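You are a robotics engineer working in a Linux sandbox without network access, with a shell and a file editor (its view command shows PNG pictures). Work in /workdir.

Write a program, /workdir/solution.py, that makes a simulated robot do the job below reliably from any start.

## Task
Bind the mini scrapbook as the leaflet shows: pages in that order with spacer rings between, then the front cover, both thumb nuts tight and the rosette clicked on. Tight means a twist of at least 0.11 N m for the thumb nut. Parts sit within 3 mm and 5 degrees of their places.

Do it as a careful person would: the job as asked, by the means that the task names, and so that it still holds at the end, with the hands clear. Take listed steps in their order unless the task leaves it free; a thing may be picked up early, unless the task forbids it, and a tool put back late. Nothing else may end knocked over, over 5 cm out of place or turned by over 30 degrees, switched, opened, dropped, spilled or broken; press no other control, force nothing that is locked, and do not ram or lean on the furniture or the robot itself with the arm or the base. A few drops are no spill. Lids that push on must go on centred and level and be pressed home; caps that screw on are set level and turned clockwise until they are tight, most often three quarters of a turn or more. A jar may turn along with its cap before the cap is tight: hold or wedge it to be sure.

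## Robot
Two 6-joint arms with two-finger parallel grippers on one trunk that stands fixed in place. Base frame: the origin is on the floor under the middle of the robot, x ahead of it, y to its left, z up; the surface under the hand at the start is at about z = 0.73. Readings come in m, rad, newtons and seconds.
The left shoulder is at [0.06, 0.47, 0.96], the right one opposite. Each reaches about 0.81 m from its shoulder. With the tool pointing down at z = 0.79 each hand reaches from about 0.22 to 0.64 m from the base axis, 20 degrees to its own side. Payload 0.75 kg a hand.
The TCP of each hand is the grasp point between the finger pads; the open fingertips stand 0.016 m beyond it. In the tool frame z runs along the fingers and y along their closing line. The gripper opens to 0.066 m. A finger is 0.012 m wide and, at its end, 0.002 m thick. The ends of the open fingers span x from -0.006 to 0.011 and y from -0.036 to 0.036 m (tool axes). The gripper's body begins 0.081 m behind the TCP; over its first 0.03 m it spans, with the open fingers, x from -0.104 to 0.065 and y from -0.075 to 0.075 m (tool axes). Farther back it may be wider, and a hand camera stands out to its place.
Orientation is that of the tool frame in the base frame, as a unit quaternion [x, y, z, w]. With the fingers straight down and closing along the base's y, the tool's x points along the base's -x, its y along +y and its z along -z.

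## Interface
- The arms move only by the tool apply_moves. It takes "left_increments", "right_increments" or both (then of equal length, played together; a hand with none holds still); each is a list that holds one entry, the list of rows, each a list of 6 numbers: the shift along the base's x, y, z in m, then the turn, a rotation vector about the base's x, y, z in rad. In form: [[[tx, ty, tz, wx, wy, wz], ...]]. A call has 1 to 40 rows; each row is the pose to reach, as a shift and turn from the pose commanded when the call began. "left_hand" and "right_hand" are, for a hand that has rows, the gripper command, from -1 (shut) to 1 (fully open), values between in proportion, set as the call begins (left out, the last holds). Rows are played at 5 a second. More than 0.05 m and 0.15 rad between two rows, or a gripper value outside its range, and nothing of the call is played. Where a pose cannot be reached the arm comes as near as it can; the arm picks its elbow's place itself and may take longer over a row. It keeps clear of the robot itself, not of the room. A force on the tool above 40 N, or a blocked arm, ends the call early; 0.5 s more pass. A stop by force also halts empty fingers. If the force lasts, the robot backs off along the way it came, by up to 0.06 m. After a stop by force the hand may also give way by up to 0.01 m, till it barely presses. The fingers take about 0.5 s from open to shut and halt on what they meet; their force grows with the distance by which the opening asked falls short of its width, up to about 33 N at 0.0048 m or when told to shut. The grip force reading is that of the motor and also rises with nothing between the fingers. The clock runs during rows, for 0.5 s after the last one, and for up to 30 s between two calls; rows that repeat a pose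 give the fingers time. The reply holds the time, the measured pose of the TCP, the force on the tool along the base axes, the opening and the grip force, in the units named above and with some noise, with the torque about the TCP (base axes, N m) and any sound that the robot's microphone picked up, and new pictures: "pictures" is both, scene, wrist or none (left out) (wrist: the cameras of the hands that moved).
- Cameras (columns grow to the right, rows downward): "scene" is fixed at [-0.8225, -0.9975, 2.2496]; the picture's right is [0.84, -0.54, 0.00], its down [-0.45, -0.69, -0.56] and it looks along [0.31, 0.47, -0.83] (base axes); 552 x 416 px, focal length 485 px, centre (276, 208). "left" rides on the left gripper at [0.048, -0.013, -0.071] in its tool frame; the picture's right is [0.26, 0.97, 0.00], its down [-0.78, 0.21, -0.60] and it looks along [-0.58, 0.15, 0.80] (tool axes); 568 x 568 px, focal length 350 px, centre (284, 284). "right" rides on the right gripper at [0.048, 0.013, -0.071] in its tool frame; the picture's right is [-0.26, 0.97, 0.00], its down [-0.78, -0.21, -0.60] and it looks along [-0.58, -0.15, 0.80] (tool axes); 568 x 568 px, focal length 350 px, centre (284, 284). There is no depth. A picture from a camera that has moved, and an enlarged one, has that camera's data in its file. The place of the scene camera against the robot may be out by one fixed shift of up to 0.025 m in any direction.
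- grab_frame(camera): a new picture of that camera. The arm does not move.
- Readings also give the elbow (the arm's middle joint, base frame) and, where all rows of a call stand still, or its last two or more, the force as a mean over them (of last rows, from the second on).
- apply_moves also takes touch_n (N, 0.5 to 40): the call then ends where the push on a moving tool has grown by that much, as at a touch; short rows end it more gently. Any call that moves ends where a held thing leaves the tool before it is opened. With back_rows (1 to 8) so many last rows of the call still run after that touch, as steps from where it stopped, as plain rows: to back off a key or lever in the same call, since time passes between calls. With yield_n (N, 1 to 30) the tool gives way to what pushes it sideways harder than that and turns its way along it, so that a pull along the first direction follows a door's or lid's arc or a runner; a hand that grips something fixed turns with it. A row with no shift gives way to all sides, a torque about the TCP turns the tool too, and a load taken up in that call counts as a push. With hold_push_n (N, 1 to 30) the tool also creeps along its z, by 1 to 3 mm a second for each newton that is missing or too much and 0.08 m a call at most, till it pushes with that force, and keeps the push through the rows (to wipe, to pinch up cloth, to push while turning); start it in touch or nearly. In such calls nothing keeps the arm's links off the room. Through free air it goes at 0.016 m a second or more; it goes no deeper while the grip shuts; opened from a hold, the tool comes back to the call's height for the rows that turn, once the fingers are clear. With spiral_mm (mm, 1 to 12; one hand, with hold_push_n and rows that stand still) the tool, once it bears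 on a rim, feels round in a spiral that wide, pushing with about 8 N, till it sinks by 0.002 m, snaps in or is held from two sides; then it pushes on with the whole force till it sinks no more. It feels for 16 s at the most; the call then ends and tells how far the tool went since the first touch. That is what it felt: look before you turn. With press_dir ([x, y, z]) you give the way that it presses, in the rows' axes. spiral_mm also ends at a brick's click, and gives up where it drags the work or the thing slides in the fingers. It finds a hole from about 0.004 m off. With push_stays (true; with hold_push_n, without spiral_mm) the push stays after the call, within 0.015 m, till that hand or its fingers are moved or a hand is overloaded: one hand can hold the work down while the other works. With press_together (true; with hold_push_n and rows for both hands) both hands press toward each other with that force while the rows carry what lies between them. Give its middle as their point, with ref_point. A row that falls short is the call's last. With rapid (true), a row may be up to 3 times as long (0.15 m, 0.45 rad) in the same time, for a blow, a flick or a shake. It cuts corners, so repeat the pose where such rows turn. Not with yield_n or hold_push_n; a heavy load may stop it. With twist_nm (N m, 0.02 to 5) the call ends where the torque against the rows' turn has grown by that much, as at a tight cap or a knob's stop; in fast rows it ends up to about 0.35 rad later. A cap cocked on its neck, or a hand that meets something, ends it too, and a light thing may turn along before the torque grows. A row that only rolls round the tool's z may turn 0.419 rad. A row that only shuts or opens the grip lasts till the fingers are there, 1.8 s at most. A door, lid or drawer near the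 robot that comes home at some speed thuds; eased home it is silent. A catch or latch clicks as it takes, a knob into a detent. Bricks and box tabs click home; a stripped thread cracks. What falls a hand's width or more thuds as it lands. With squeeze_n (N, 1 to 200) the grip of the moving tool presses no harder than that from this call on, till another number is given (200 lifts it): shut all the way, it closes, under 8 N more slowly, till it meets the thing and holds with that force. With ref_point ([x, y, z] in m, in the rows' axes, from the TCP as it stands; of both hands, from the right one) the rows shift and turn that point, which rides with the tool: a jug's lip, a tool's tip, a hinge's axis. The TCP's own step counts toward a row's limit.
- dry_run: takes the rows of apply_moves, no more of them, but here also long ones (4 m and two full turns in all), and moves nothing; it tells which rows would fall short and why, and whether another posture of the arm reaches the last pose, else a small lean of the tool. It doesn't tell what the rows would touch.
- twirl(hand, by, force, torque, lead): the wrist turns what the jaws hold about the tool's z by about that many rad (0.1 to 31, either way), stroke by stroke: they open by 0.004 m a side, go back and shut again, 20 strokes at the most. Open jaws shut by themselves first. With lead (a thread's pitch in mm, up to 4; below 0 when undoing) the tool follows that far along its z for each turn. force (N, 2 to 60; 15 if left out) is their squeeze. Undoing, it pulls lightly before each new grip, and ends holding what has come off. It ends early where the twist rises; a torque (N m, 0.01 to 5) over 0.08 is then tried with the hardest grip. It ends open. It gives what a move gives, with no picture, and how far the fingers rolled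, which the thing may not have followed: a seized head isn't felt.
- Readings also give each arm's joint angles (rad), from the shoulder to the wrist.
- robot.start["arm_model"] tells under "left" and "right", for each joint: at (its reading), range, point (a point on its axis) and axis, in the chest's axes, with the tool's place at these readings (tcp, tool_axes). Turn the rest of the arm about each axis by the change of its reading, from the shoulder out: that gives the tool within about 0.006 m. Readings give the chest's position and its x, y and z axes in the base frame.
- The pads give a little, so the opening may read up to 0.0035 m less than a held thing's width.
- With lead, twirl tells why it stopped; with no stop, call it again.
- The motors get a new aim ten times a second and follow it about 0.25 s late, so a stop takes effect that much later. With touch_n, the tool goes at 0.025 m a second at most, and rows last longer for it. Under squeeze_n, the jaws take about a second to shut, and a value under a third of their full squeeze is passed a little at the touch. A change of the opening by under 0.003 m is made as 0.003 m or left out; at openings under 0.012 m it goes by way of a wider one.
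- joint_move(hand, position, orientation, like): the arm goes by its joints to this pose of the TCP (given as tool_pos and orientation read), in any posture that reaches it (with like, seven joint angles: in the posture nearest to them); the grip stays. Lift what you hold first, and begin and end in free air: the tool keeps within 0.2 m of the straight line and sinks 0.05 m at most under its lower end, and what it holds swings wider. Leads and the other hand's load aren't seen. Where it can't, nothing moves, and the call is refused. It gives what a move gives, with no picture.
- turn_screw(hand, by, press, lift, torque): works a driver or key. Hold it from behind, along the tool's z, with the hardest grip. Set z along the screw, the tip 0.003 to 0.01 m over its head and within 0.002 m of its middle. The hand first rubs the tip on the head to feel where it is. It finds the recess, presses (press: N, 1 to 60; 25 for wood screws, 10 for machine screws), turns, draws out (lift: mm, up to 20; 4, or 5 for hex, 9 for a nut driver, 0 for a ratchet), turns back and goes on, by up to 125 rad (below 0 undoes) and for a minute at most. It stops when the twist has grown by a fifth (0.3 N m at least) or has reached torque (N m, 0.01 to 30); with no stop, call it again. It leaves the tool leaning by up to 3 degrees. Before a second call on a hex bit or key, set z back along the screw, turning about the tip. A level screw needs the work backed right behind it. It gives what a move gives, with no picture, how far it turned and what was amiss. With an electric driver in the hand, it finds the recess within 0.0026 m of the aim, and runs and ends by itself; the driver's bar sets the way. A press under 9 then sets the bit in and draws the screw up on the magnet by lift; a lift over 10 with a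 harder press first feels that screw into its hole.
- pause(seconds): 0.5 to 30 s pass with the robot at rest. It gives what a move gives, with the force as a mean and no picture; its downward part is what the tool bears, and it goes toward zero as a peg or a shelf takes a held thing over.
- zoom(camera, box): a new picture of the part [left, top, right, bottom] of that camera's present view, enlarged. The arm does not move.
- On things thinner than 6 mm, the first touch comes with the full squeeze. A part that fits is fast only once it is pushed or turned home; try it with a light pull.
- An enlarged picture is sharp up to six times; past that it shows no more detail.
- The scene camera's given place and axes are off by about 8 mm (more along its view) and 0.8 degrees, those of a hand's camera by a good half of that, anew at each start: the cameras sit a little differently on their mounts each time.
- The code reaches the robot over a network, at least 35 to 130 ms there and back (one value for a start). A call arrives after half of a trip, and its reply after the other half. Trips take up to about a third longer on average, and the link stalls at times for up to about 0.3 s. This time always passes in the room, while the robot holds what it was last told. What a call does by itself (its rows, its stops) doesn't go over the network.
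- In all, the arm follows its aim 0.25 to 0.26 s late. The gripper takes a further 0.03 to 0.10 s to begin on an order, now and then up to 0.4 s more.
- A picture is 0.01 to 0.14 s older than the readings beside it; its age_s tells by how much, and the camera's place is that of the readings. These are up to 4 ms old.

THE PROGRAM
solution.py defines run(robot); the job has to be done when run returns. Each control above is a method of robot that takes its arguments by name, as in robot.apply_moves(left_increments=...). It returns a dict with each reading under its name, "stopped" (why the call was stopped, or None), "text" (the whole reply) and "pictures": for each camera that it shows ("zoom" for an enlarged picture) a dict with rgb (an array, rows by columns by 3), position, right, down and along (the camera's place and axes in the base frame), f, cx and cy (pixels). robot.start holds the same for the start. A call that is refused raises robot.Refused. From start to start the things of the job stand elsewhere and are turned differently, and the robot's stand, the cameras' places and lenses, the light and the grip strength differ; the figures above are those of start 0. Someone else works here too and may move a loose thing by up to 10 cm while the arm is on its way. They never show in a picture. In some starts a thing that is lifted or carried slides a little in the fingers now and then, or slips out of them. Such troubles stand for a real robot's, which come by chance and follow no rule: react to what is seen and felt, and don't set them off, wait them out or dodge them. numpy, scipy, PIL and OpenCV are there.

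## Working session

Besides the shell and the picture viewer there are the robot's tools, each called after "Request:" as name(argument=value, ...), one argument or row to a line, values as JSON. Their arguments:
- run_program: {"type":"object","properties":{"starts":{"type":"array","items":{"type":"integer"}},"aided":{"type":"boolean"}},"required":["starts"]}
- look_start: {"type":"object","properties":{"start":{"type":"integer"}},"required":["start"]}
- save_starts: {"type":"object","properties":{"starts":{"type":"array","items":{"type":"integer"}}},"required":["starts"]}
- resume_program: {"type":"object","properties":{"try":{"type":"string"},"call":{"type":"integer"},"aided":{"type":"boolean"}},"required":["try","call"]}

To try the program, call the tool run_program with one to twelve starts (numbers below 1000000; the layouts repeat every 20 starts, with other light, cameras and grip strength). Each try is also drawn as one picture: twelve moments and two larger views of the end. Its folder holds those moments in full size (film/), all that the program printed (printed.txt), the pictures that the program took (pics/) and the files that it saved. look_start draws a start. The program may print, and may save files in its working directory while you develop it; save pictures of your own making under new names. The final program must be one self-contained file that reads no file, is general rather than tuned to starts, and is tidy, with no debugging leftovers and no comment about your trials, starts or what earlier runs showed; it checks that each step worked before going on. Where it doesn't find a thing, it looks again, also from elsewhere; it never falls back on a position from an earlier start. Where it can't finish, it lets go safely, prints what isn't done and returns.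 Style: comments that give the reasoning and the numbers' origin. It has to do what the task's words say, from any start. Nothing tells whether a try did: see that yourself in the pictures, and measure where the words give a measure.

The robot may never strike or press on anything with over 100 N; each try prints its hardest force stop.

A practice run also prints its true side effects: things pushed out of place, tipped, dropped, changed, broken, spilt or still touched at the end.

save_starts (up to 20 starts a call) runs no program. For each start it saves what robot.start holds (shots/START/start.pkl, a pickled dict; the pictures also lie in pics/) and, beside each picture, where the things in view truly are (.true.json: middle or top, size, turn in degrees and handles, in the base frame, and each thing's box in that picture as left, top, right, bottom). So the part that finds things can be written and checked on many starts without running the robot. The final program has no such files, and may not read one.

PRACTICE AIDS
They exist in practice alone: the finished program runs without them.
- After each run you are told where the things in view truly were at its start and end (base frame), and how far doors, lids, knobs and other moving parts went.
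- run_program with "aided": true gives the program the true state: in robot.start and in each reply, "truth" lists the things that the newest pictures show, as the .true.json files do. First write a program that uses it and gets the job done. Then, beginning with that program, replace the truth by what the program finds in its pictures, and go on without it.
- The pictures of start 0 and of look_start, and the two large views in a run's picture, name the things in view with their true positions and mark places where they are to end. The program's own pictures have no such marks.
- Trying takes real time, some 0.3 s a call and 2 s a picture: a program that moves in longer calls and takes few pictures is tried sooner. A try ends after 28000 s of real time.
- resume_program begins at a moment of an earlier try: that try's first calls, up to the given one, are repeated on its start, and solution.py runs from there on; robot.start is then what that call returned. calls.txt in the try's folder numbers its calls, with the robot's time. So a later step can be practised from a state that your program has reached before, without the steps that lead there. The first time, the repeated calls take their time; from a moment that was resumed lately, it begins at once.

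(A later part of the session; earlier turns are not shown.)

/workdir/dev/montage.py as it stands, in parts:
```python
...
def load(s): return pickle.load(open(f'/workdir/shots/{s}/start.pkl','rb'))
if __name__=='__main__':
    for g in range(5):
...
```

View /workdir/dev/m0.png

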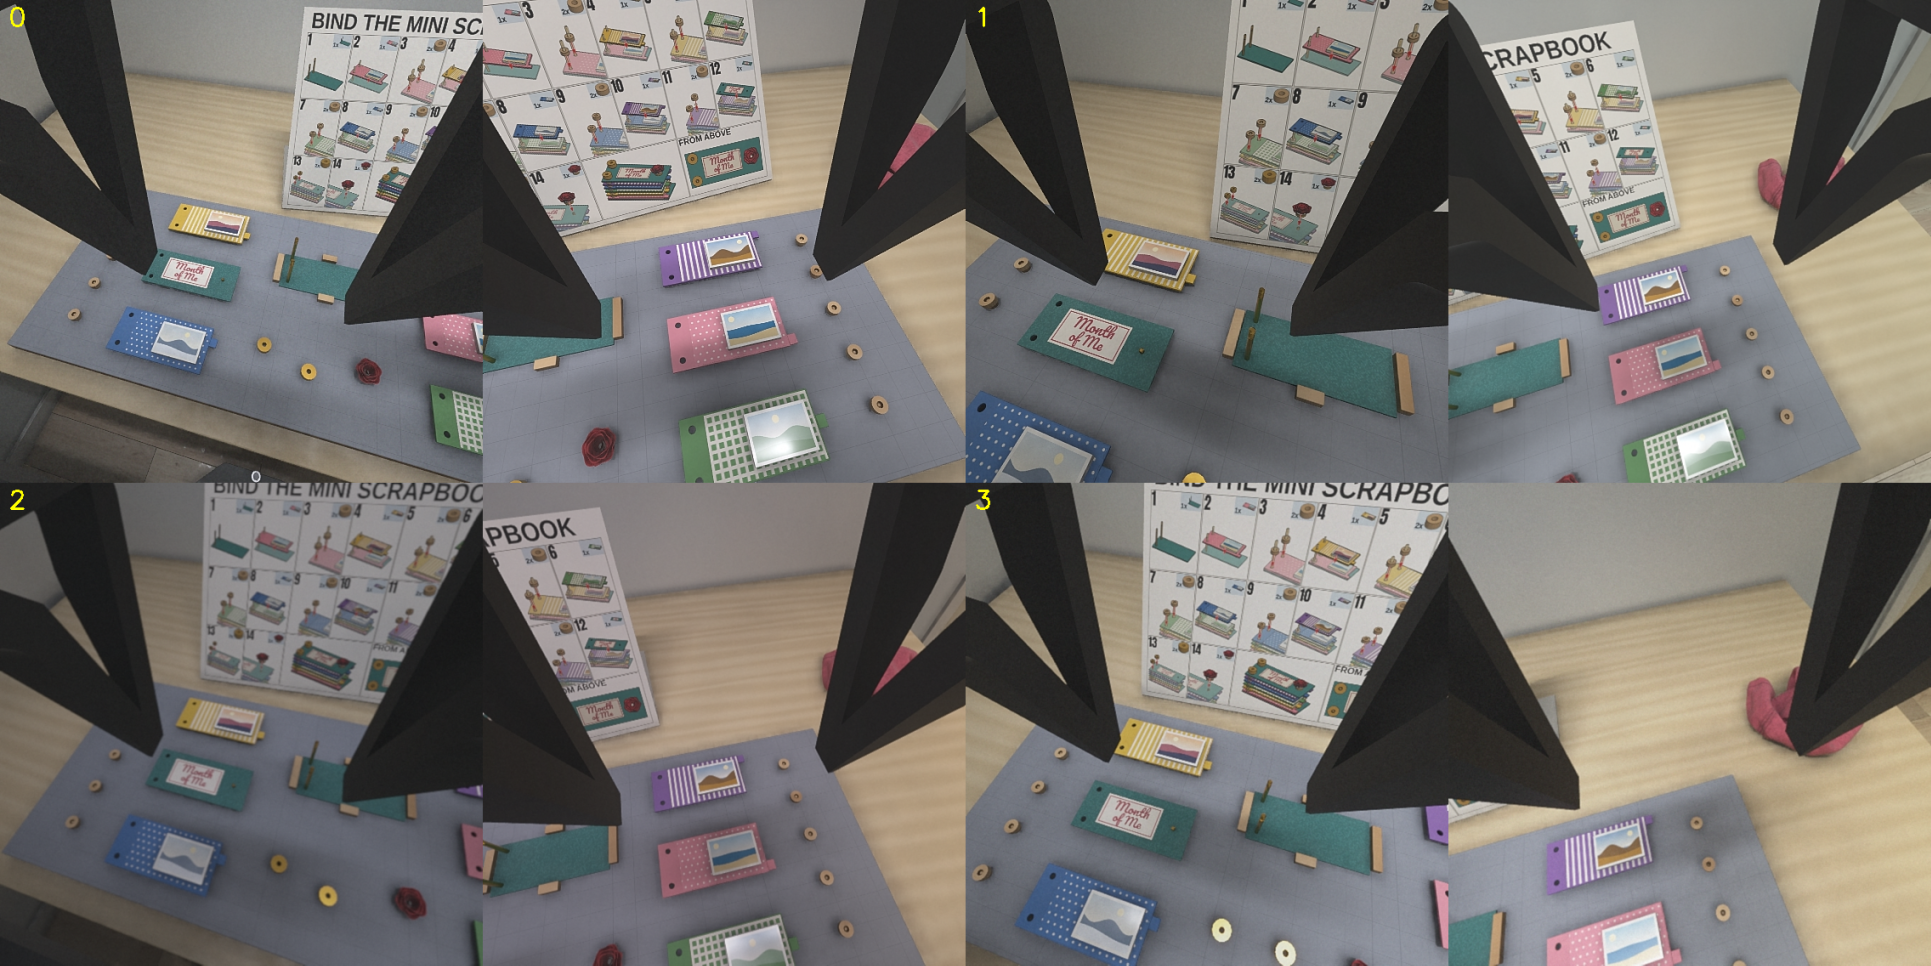

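View /workdir/dev/m1.png

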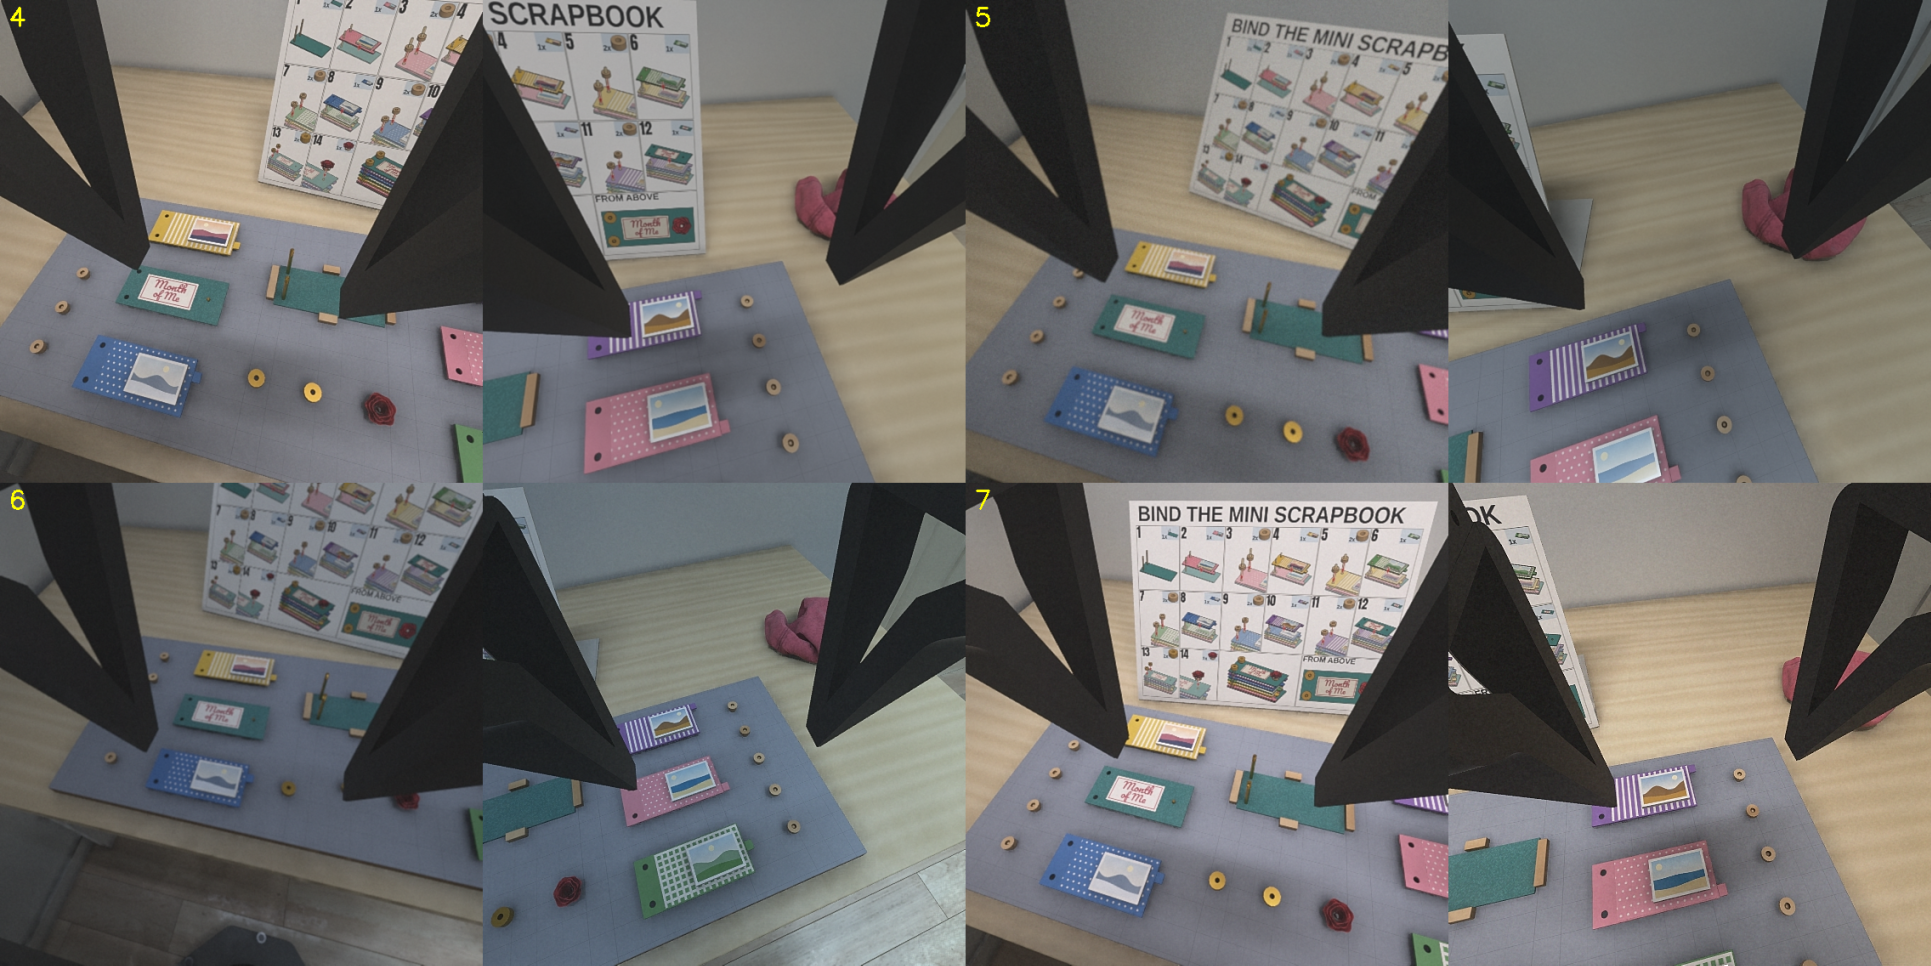

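View /workdir/dev/m2.png

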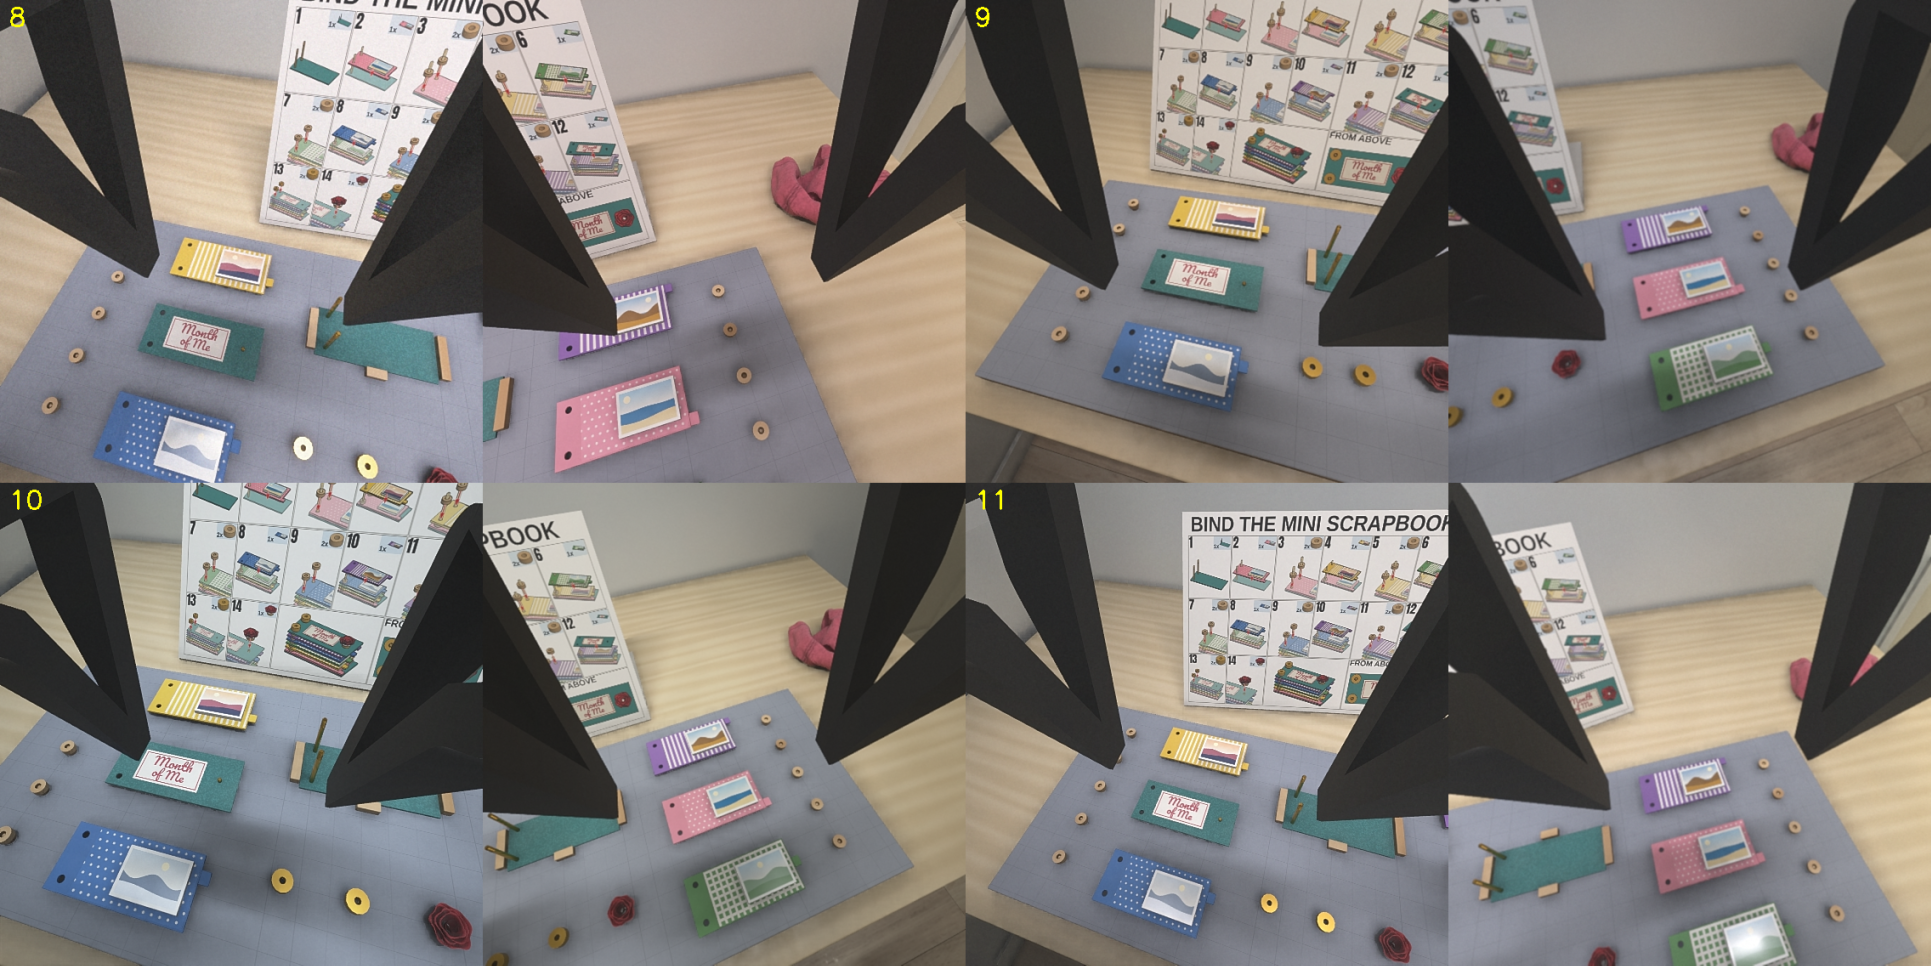

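View /workdir/dev/m3.png

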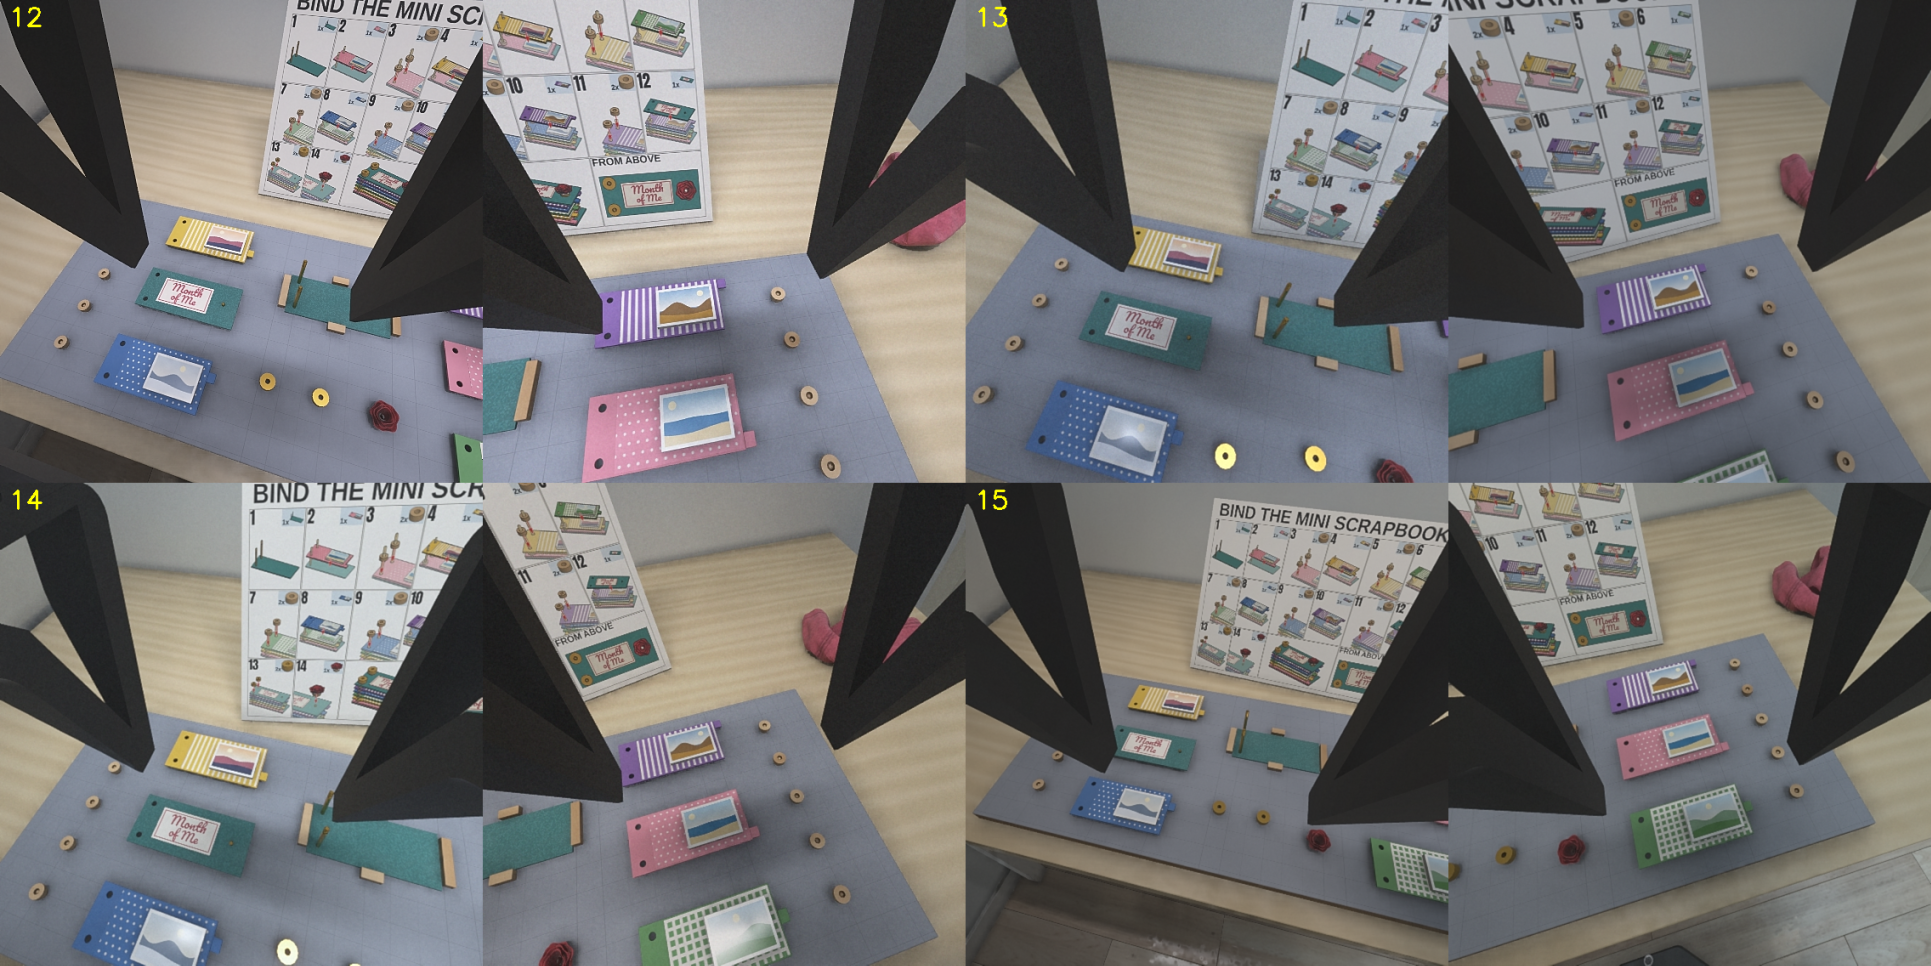

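View /workdir/dev/m4.png

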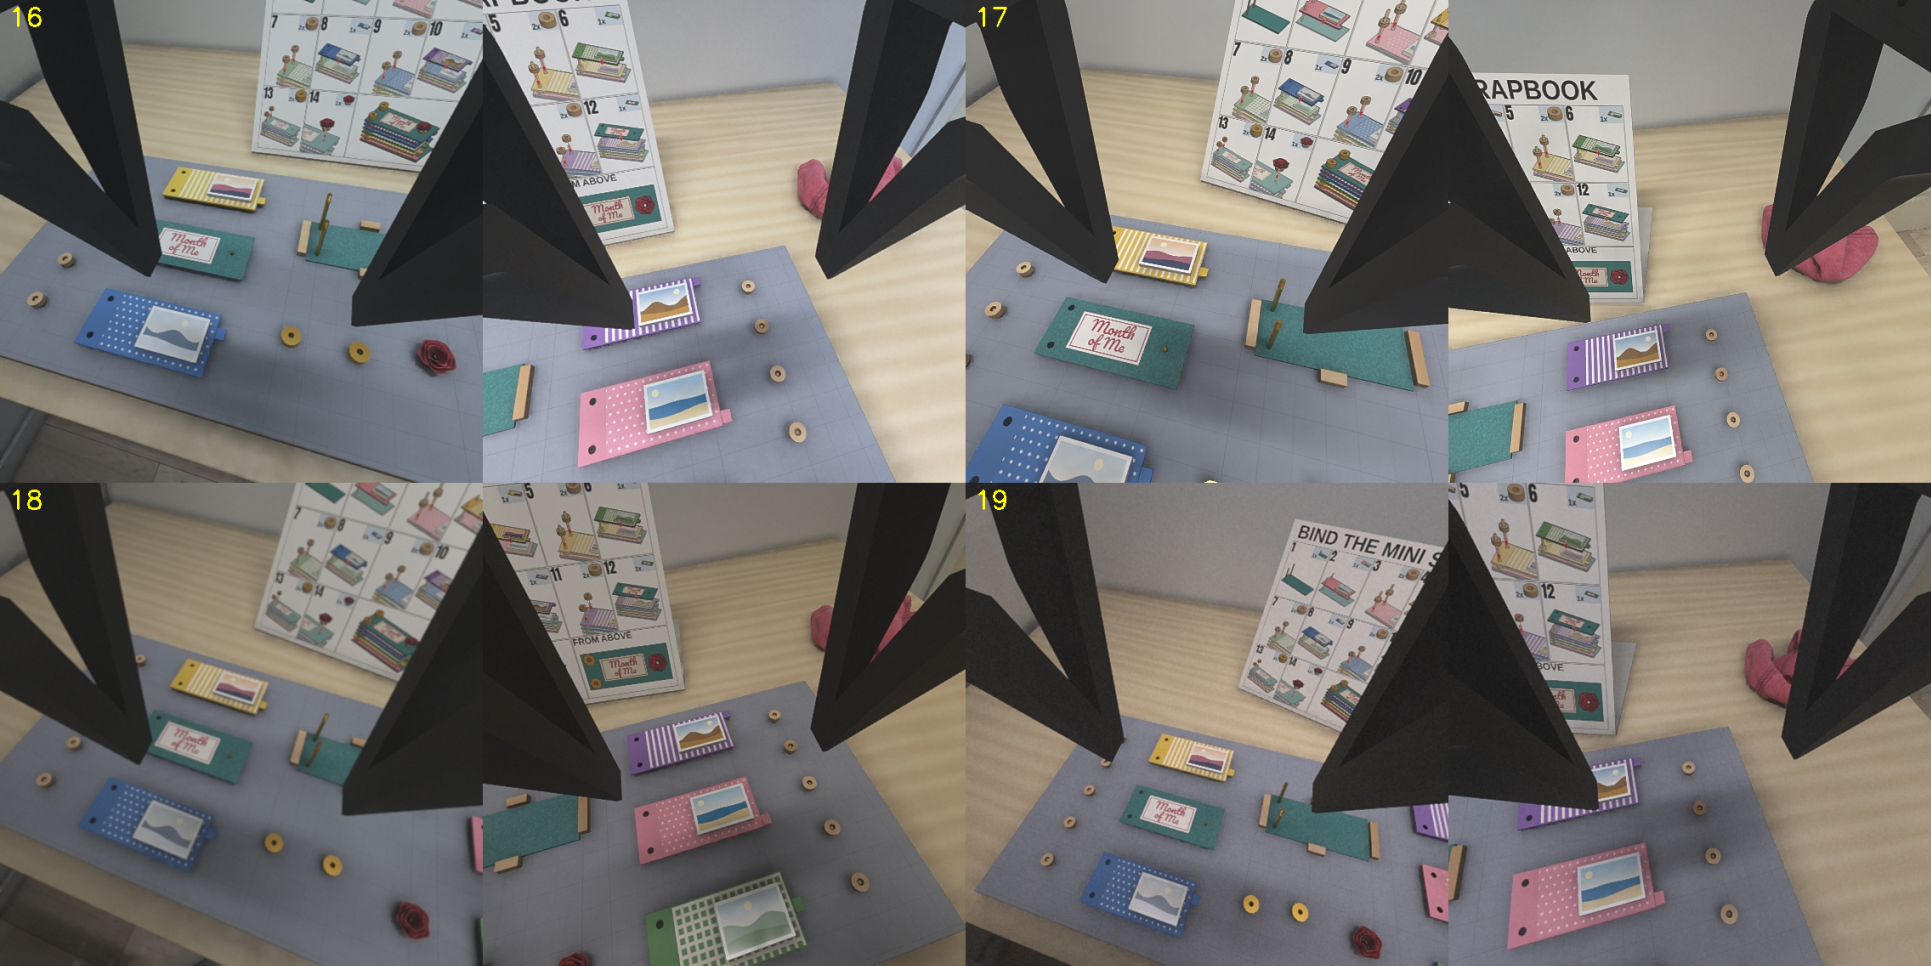

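```bash
cd /workdir; cat > dev/base.py <<'E'
import numpy as np, cv2, pickle, json
from scipy.spatial.transform import Rotation as Rot
np.set_printoptions(precision=4,suppress=True,linewidth=200)
DOWN=Rot.from_quat([0,1,0,0])
class Arm:
    def __init__(s,robot,side):
        s.robot,s.side=robot,side
        s.read(robot.start); s.cp,s.cr=s.p.copy(),s.r
    def read(s,rep):
        s.rep=rep
        s.p=np.array(rep[s.side+'_tool_pos']); s.r=Rot.from_quat(rep[s.side+'_orientation'])
        s.f=np.array(rep[s.side+'_ft_force']); s.w=rep[s.side+'_gripper_width']
    def cmd(s,p,r,step=0.03,hold=0,n=None,**kw):
        d=np.array(p)-s.cp; w=(r*s.cr.inv()).as_rotvec()
        n=n or int(max(1,np.ceil(np.linalg.norm(d)/step),np.ceil(np.linalg.norm(w)/0.12)))
        rows=[[*(d*min(1,(i+1)/n)),*(w*min(1,(i+1)/n))] for i in range(n+hold)]
        rows=[[float(x) for x in r_] for r_ in rows]
        if 'hand' in kw: kw[s.side+'_hand']=kw.pop('hand')
        rep=s.robot.apply_moves(**{s.side+'_increments':[rows]},**kw)
        s.cp,s.cr=np.array(p,float),r
        s.read(rep); return rep
    def err(s,p,r): return np.r_[(s.p-p)*1000,np.degrees((s.r*r.inv()).as_rotvec())]
E
cat dev/base.py > solution.py; cat >> solution.py <<'E'
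def run(robot):
    L,R=Arm(robot,'left'),Arm(robot,'right')
    print(robot.start.keys())
    log=[]
    def look(a,p,r,boxes):
        rep=a.cmd(p,r,pictures='wrist')
        print(a.side,'err',a.err(p,r),'f',a.f,rep['time_s']); log.append(rep)
        for b in boxes:
            z=robot.zoom(camera=a.side,box=b); log.append(z)
        return rep
    R.cmd([0.35,-0.35,1.0],DOWN)
    rep=look(L,[0.47,-0.03,0.93],Rot.from_euler('y',-25,degrees=True)*DOWN,[[100,150,480,530]])
    print(rep['text']); print(log[-1]['text']); print({k:v for k,v in log[-1]['pictures']['zoom'].items() if k!='rgb'})
    C=[[184,150,384,350]]
    look(L,[0.44,0.03,0.85],DOWN,C)
    look(L,[0.33,0.045,0.80],DOWN,C)
    look(L,[0.33,-0.082,0.80],DOWN,C)
    look(L,[0.39,0.17,0.82],DOWN,C)
    look(L,[0.30,0.17,0.82],DOWN,C)
    look(L,[0.31,0.30,0.80],DOWN,C)
    look(L,[0.31,0.30,0.90],DOWN,[])
    T=Rot.from_euler('y',-40,degrees=True)*DOWN
    look(L,[0.27,0.30,0.79],T,C)
    look(L,[0.26,0.17,0.79],T,C)
    look(L,[0.27,0.03,0.79],T,C)
    look(L,[0.27,-0.07,0.79],T,C)
    look(L,[0.38,0.03,0.82],T,C)
    look(L,[0.3,0.2,0.95],DOWN,[])
    pickle.dump(log,open('log.pkl','wb'))
E
```

```text
(no output)
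```

Request:
run_program(
  starts=[0],
  aided=true,
)

```text
start 0: the program ran to its end; ended at 27 s after 27 calls; force stops 0; side effects: none; picture: runs/003_start0/film.png
truly, at the start (base frame, m): photo page middle [0.433, -0.22, 0.759], turned -90.0 degrees; spacer ring middle [0.333, 0.3, 0.757], turned -90.0 degrees; spacer ring middle [0.333, -0.34, 0.757], turned -90.0 degrees; photo page middle [0.533, 0.17, 0.759], turned -90.0 degrees; spacer ring middle [0.383, 0.3, 0.757], turned -90.0 degrees; spacer ring middle [0.383, -0.34, 0.757], turned -90.0 degrees; photo page middle [0.333, -0.22, 0.759], turned -90.0 degrees; spacer ring middle [0.433, -0.34, 0.757], turned -90.0 degrees; photo page middle [0.333, 0.17, 0.759], turned -90.0 degrees; spacer ring middle [0.483, -0.34, 0.757], turned -90.0 degrees; photo page middle [0.533, -0.22, 0.759], turned -90.0 degrees; spacer ring middle [0.533, -0.34, 0.757], turned -90.0 degrees; front cover middle [0.433, 0.17, 0.758], turned -90.0 degrees; thumb nut middle [0.358, 0.045, 0.753], turned 90.0 degrees; thumb nut middle [0.34, -0.013, 0.753], turned 114.0 degrees; snap rosette middle [0.358, -0.082, 0.757], turned 90.0 degrees
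truly, at the end (base frame, m): photo page middle [0.433, -0.22, 0.759], turned -90.0 degrees; spacer ring middle [0.333, 0.3, 0.757], turned -90.0 degrees; spacer ring middle [0.333, -0.34, 0.757], turned -90.0 degrees; photo page middle [0.533, 0.17, 0.759], turned -90.0 degrees; spacer ring middle [0.383, 0.3, 0.757], turned -90.0 degrees; spacer ring middle [0.383, -0.34, 0.757], turned -90.0 degrees; photo page middle [0.333, -0.22, 0.759], turned -90.0 degrees; spacer ring middle [0.433, 0.3, 0.757], turned -90.0 degrees; spacer ring middle [0.433, -0.34, 0.757], turned -90.0 degrees; photo page middle [0.333, 0.17, 0.759], turned -90.0 degrees; spacer ring middle [0.483, 0.3, 0.757], turned -90.0 degrees; spacer ring middle [0.483, -0.34, 0.757], turned -90.0 degrees; photo page middle [0.533, -0.22, 0.759], turned -90.0 degrees; spacer ring middle [0.533, 0.3, 0.757], turned -90.0 degrees; spacer ring middle [0.533, -0.34, 0.757], turned -90.0 degrees; front cover middle [0.433, 0.17, 0.758], turned -90.0 degrees
on', 'chest axes', 'truth', 'pictures', 'arm_model'])
left err [-17.4      7.4     10.2     -0.2986   1.9307  -0.7703] f [-4.9  9.2  0.1] 4.2
time_s: 4.2
left_tool_pos: [0.4526, -0.0226, 0.9402]
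left_orientation: [0.006, 0.98, -0.004, 0.2]
left_ft_force: [-4.9, 9.2, 0.1]
left_moment: [-0.19, -0.04, -0.06]
left_gripper_width: 0.066
left_grasp_force: 0.1
left_joint angles: [1.0, 1.061, 0.0, 0.276, -0.33, 1.573, 0.949]
left_elbow: [0.217, 0.2248, 1.0541]
left hand out of reach, approached as far as the arm can: row 9 (row 9: the arm is stretched; short by 0.018 m and 0.035 rad)
right_tool_pos: [0.3502, -0.3491, 0.9991]
right_orientation: [0.0, 1.0, 0.002, -0.007]
right_ft_force: [7.7, 4.5, 2.3]
right_moment: [-0.18, 0.24, 0.01]
right_gripper_width: 0.066
right_grasp_force: 0.0
right_joint angles: [0.387, -0.117, 0.0, 1.909, 0.01, 1.361, 0.386]
right_elbow: [0.082, -0.4608, 1.2651]
left joints allow a turn about the tool's z of: [4.014, -2.094]
chest position: [0.0001, 0.0001, 0.96]
chest axes: [[1.0, 0.0, 0.0], [0.0, 1.0, 0.0], [0.0, 0.0, 1.0]]
1.49 times; it has an f, cx and cy of its own
{'position': array([ 0.3815, -0.0332,  0.9875]), 'right': array([-0.2213,  0.9695, -0.105 ]), 'down': array([0.4833, 0.2026, 0.8518]), 'along': array([ 0.8471,  0.1377, -0.5133]), 'f': 523.3, 'cx': 275.0, 'cy': 200.3, 'age_s': 0.03}
left err [-17.2      9.4     -6.8      0.9166   2.406    0.3437] f [ 12.7 -14.8  -1.6] 5.7
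left err [-16.4     13.3     -2.       1.1457   2.6351  -0.1146] f [  7.6 -12.1  -3.6] 7.4
left err [-15.3     13.2     11.4     -0.3437   1.8333   0.    ] f [-8.7 18.2  1.1] 9.1
left err [-18.5      9.6      3.       0.4583   2.8642   0.1146] f [ 8.4 -7.5 -3.9] 11.6
left err [-15.3     12.6      5.9      0.5729   2.5206  -0.1146] f [ 6.4 -8.  -3.8] 13.1
left err [-19.3      8.1     12.4     -0.1146   2.6351  -0.1146] f [ 7.  -4.9 -4.1] 14.8
left err [-18.8      9.8      6.3     -0.1146   2.9787   0.    ] f [ 0.1 -0.3 -7.3] 16.3
left err [-11.1      5.2     25.9     -1.41     3.6373  -0.1473] f [ 2.3 -2.   3.4] 18.1
left err [-12.8     12.2     23.2     -0.4894   3.6374  -0.666 ] f [-0.8  8.   2.5] 19.8
left err [-13.6     13.8     21.4     -0.3816   3.5286  -0.6266] f [-0.7  9.4  3.2] 21.5
left err [-12.9     12.2     17.7     -0.0586   3.5286  -0.5091] f [-1.8 14.2  2.6] 23.0
left err [-17.3     13.8      0.7      1.2049   4.4712  -0.2935] f [  4.  -11.7  -4.5] 24.9
left err [-11.       5.2     14.9      0.2293   3.8985   0.344 ] f [ 5.7 -8.5 -0.9] 27.2
```

```bash
cd /workdir; ls runs/003_start0 runs/003_start0/pics | head -100; cat runs/003_start0/calls.txt | cut -c1-200 | head -8; cat > dev/sheet.py <<'E'
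import sys,cv2,numpy as np
def sheet(ims,out,cols=3,size=568,rot=True,labels=None):
    t=[]
    for k,i in enumerate(ims):
        if rot: i=cv2.rotate(i,cv2.ROTATE_180)
        s=size/max(i.shape[:2]); i=cv2.resize(i,None,fx=s,fy=s,interpolation=cv2.INTER_AREA if s<1 else cv2.INTER_CUBIC)
        c=np.zeros((size,size,3),np.uint8); c[:i.shape[0],:i.shape[1]]=i[:size,:size]
        if labels: cv2.putText(c,str(labels[k]),(5,20),0,0.6,(0,255,255),2)
        t.append(c)
    while len(t)%cols: t.append(np.zeros_like(t[0]))
    cv2.imwrite(out,np.vstack([np.hstack(t[i:i+cols]) for i in range(0,len(t),cols)]))
if __name__=='__main__':
    out,cols,size=sys.argv[1],int(sys.argv[2]),int(sys.argv[3])
    fs=sys.argv[4:]
    sheet([cv2.imread(f) for f in fs],out,cols,size,labels=[f.split('/')[-1][:-4] for f in fs])
E
ls runs/003_start0/pics/*.png
```

```text
runs/003_start0:
calls.txt
film
film.png
log.pkl
pics
printed.txt
solution.py

runs/003_start0/pics:
000_left.json
000_left.png
000_right.json
000_right.png
000_scene.json
000_scene.png
002_left.json
002_left.png
003_zoom.json
003_zoom.png
004_left.json
004_left.png
006_zoom.json
006_zoom.png
007_left.json
007_left.png
008_zoom.json
008_zoom.png
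009_left.json
009_left.png
010_zoom.json
010_zoom.png
011_left.json
011_left.png
013_zoom.json
013_zoom.png
014_left.json
014_left.png
015_zoom.json
015_zoom.png
016_left.json
016_left.png
017_zoom.json
017_zoom.png
018_left.json
018_left.png
019_left.json
019_left.png
021_zoom.json
021_zoom.png
022_left.json
022_left.png
023_zoom.json
023_zoom.png
024_left.json
024_left.png
025_zoom.json
025_zoom.png
026_left.json
026_left.png
027_zoom.json
027_zoom.png
028_left.json
028_left.png
030_zoom.json
030_zoom.png
031_left.json
031_left.png
1 1.8 s apply_moves
2 4.2 s apply_moves
3 4.3 s zoom
4 5.7 s apply_moves
5 5.8 s zoom
6 7.4 s apply_moves
7 7.5 s zoom
8 9.1 s apply_moves
runs/003_start0/pics/000_left.png
runs/003_start0/pics/000_right.png
runs/003_start0/pics/000_scene.png
runs/003_start0/pics/002_left.png
runs/003_start0/pics/003_zoom.png
runs/003_start0/pics/004_left.png
runs/003_start0/pics/006_zoom.png
runs/003_start0/pics/007_left.png
runs/003_start0/pics/008_zoom.png
runs/003_start0/pics/009_left.png
runs/003_start0/pics/010_zoom.png
runs/003_start0/pics/011_left.png
runs/003_start0/pics/013_zoom.png
runs/003_start0/pics/014_left.png
runs/003_start0/pics/015_zoom.png
runs/003_start0/pics/016_left.png
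runs/003_start0/pics/017_zoom.png
runs/003_start0/pics/018_left.png
runs/003_start0/pics/019_left.png
runs/003_start0/pics/021_zoom.png
runs/003_start0/pics/022_left.png
runs/003_start0/pics/023_zoom.png
runs/003_start0/pics/024_left.png
runs/003_start0/pics/025_zoom.png
runs/003_start0/pics/026_left.png
runs/003_start0/pics/027_zoom.png
runs/003_start0/pics/028_left.png
runs/003_start0/pics/030_zoom.png
runs/003_start0/pics/031_left.png
```

```bash
cd /workdir/runs/003_start0/pics; python3 /workdir/dev/sheet.py /workdir/dev/a.png 3 568 002_left.png 004_left.png 006_zoom.png 008_zoom.png 010_zoom.png 011_left.png; python3 /workdir/dev/sheet.py /workdir/dev/b.png 3 568 015_zoom.png 017_zoom.png 019_left.png 022_left.png 024_left.png 026_left.png 027_zoom.png 028_left.png 030_zoom.png
```

```text
(no output)
```

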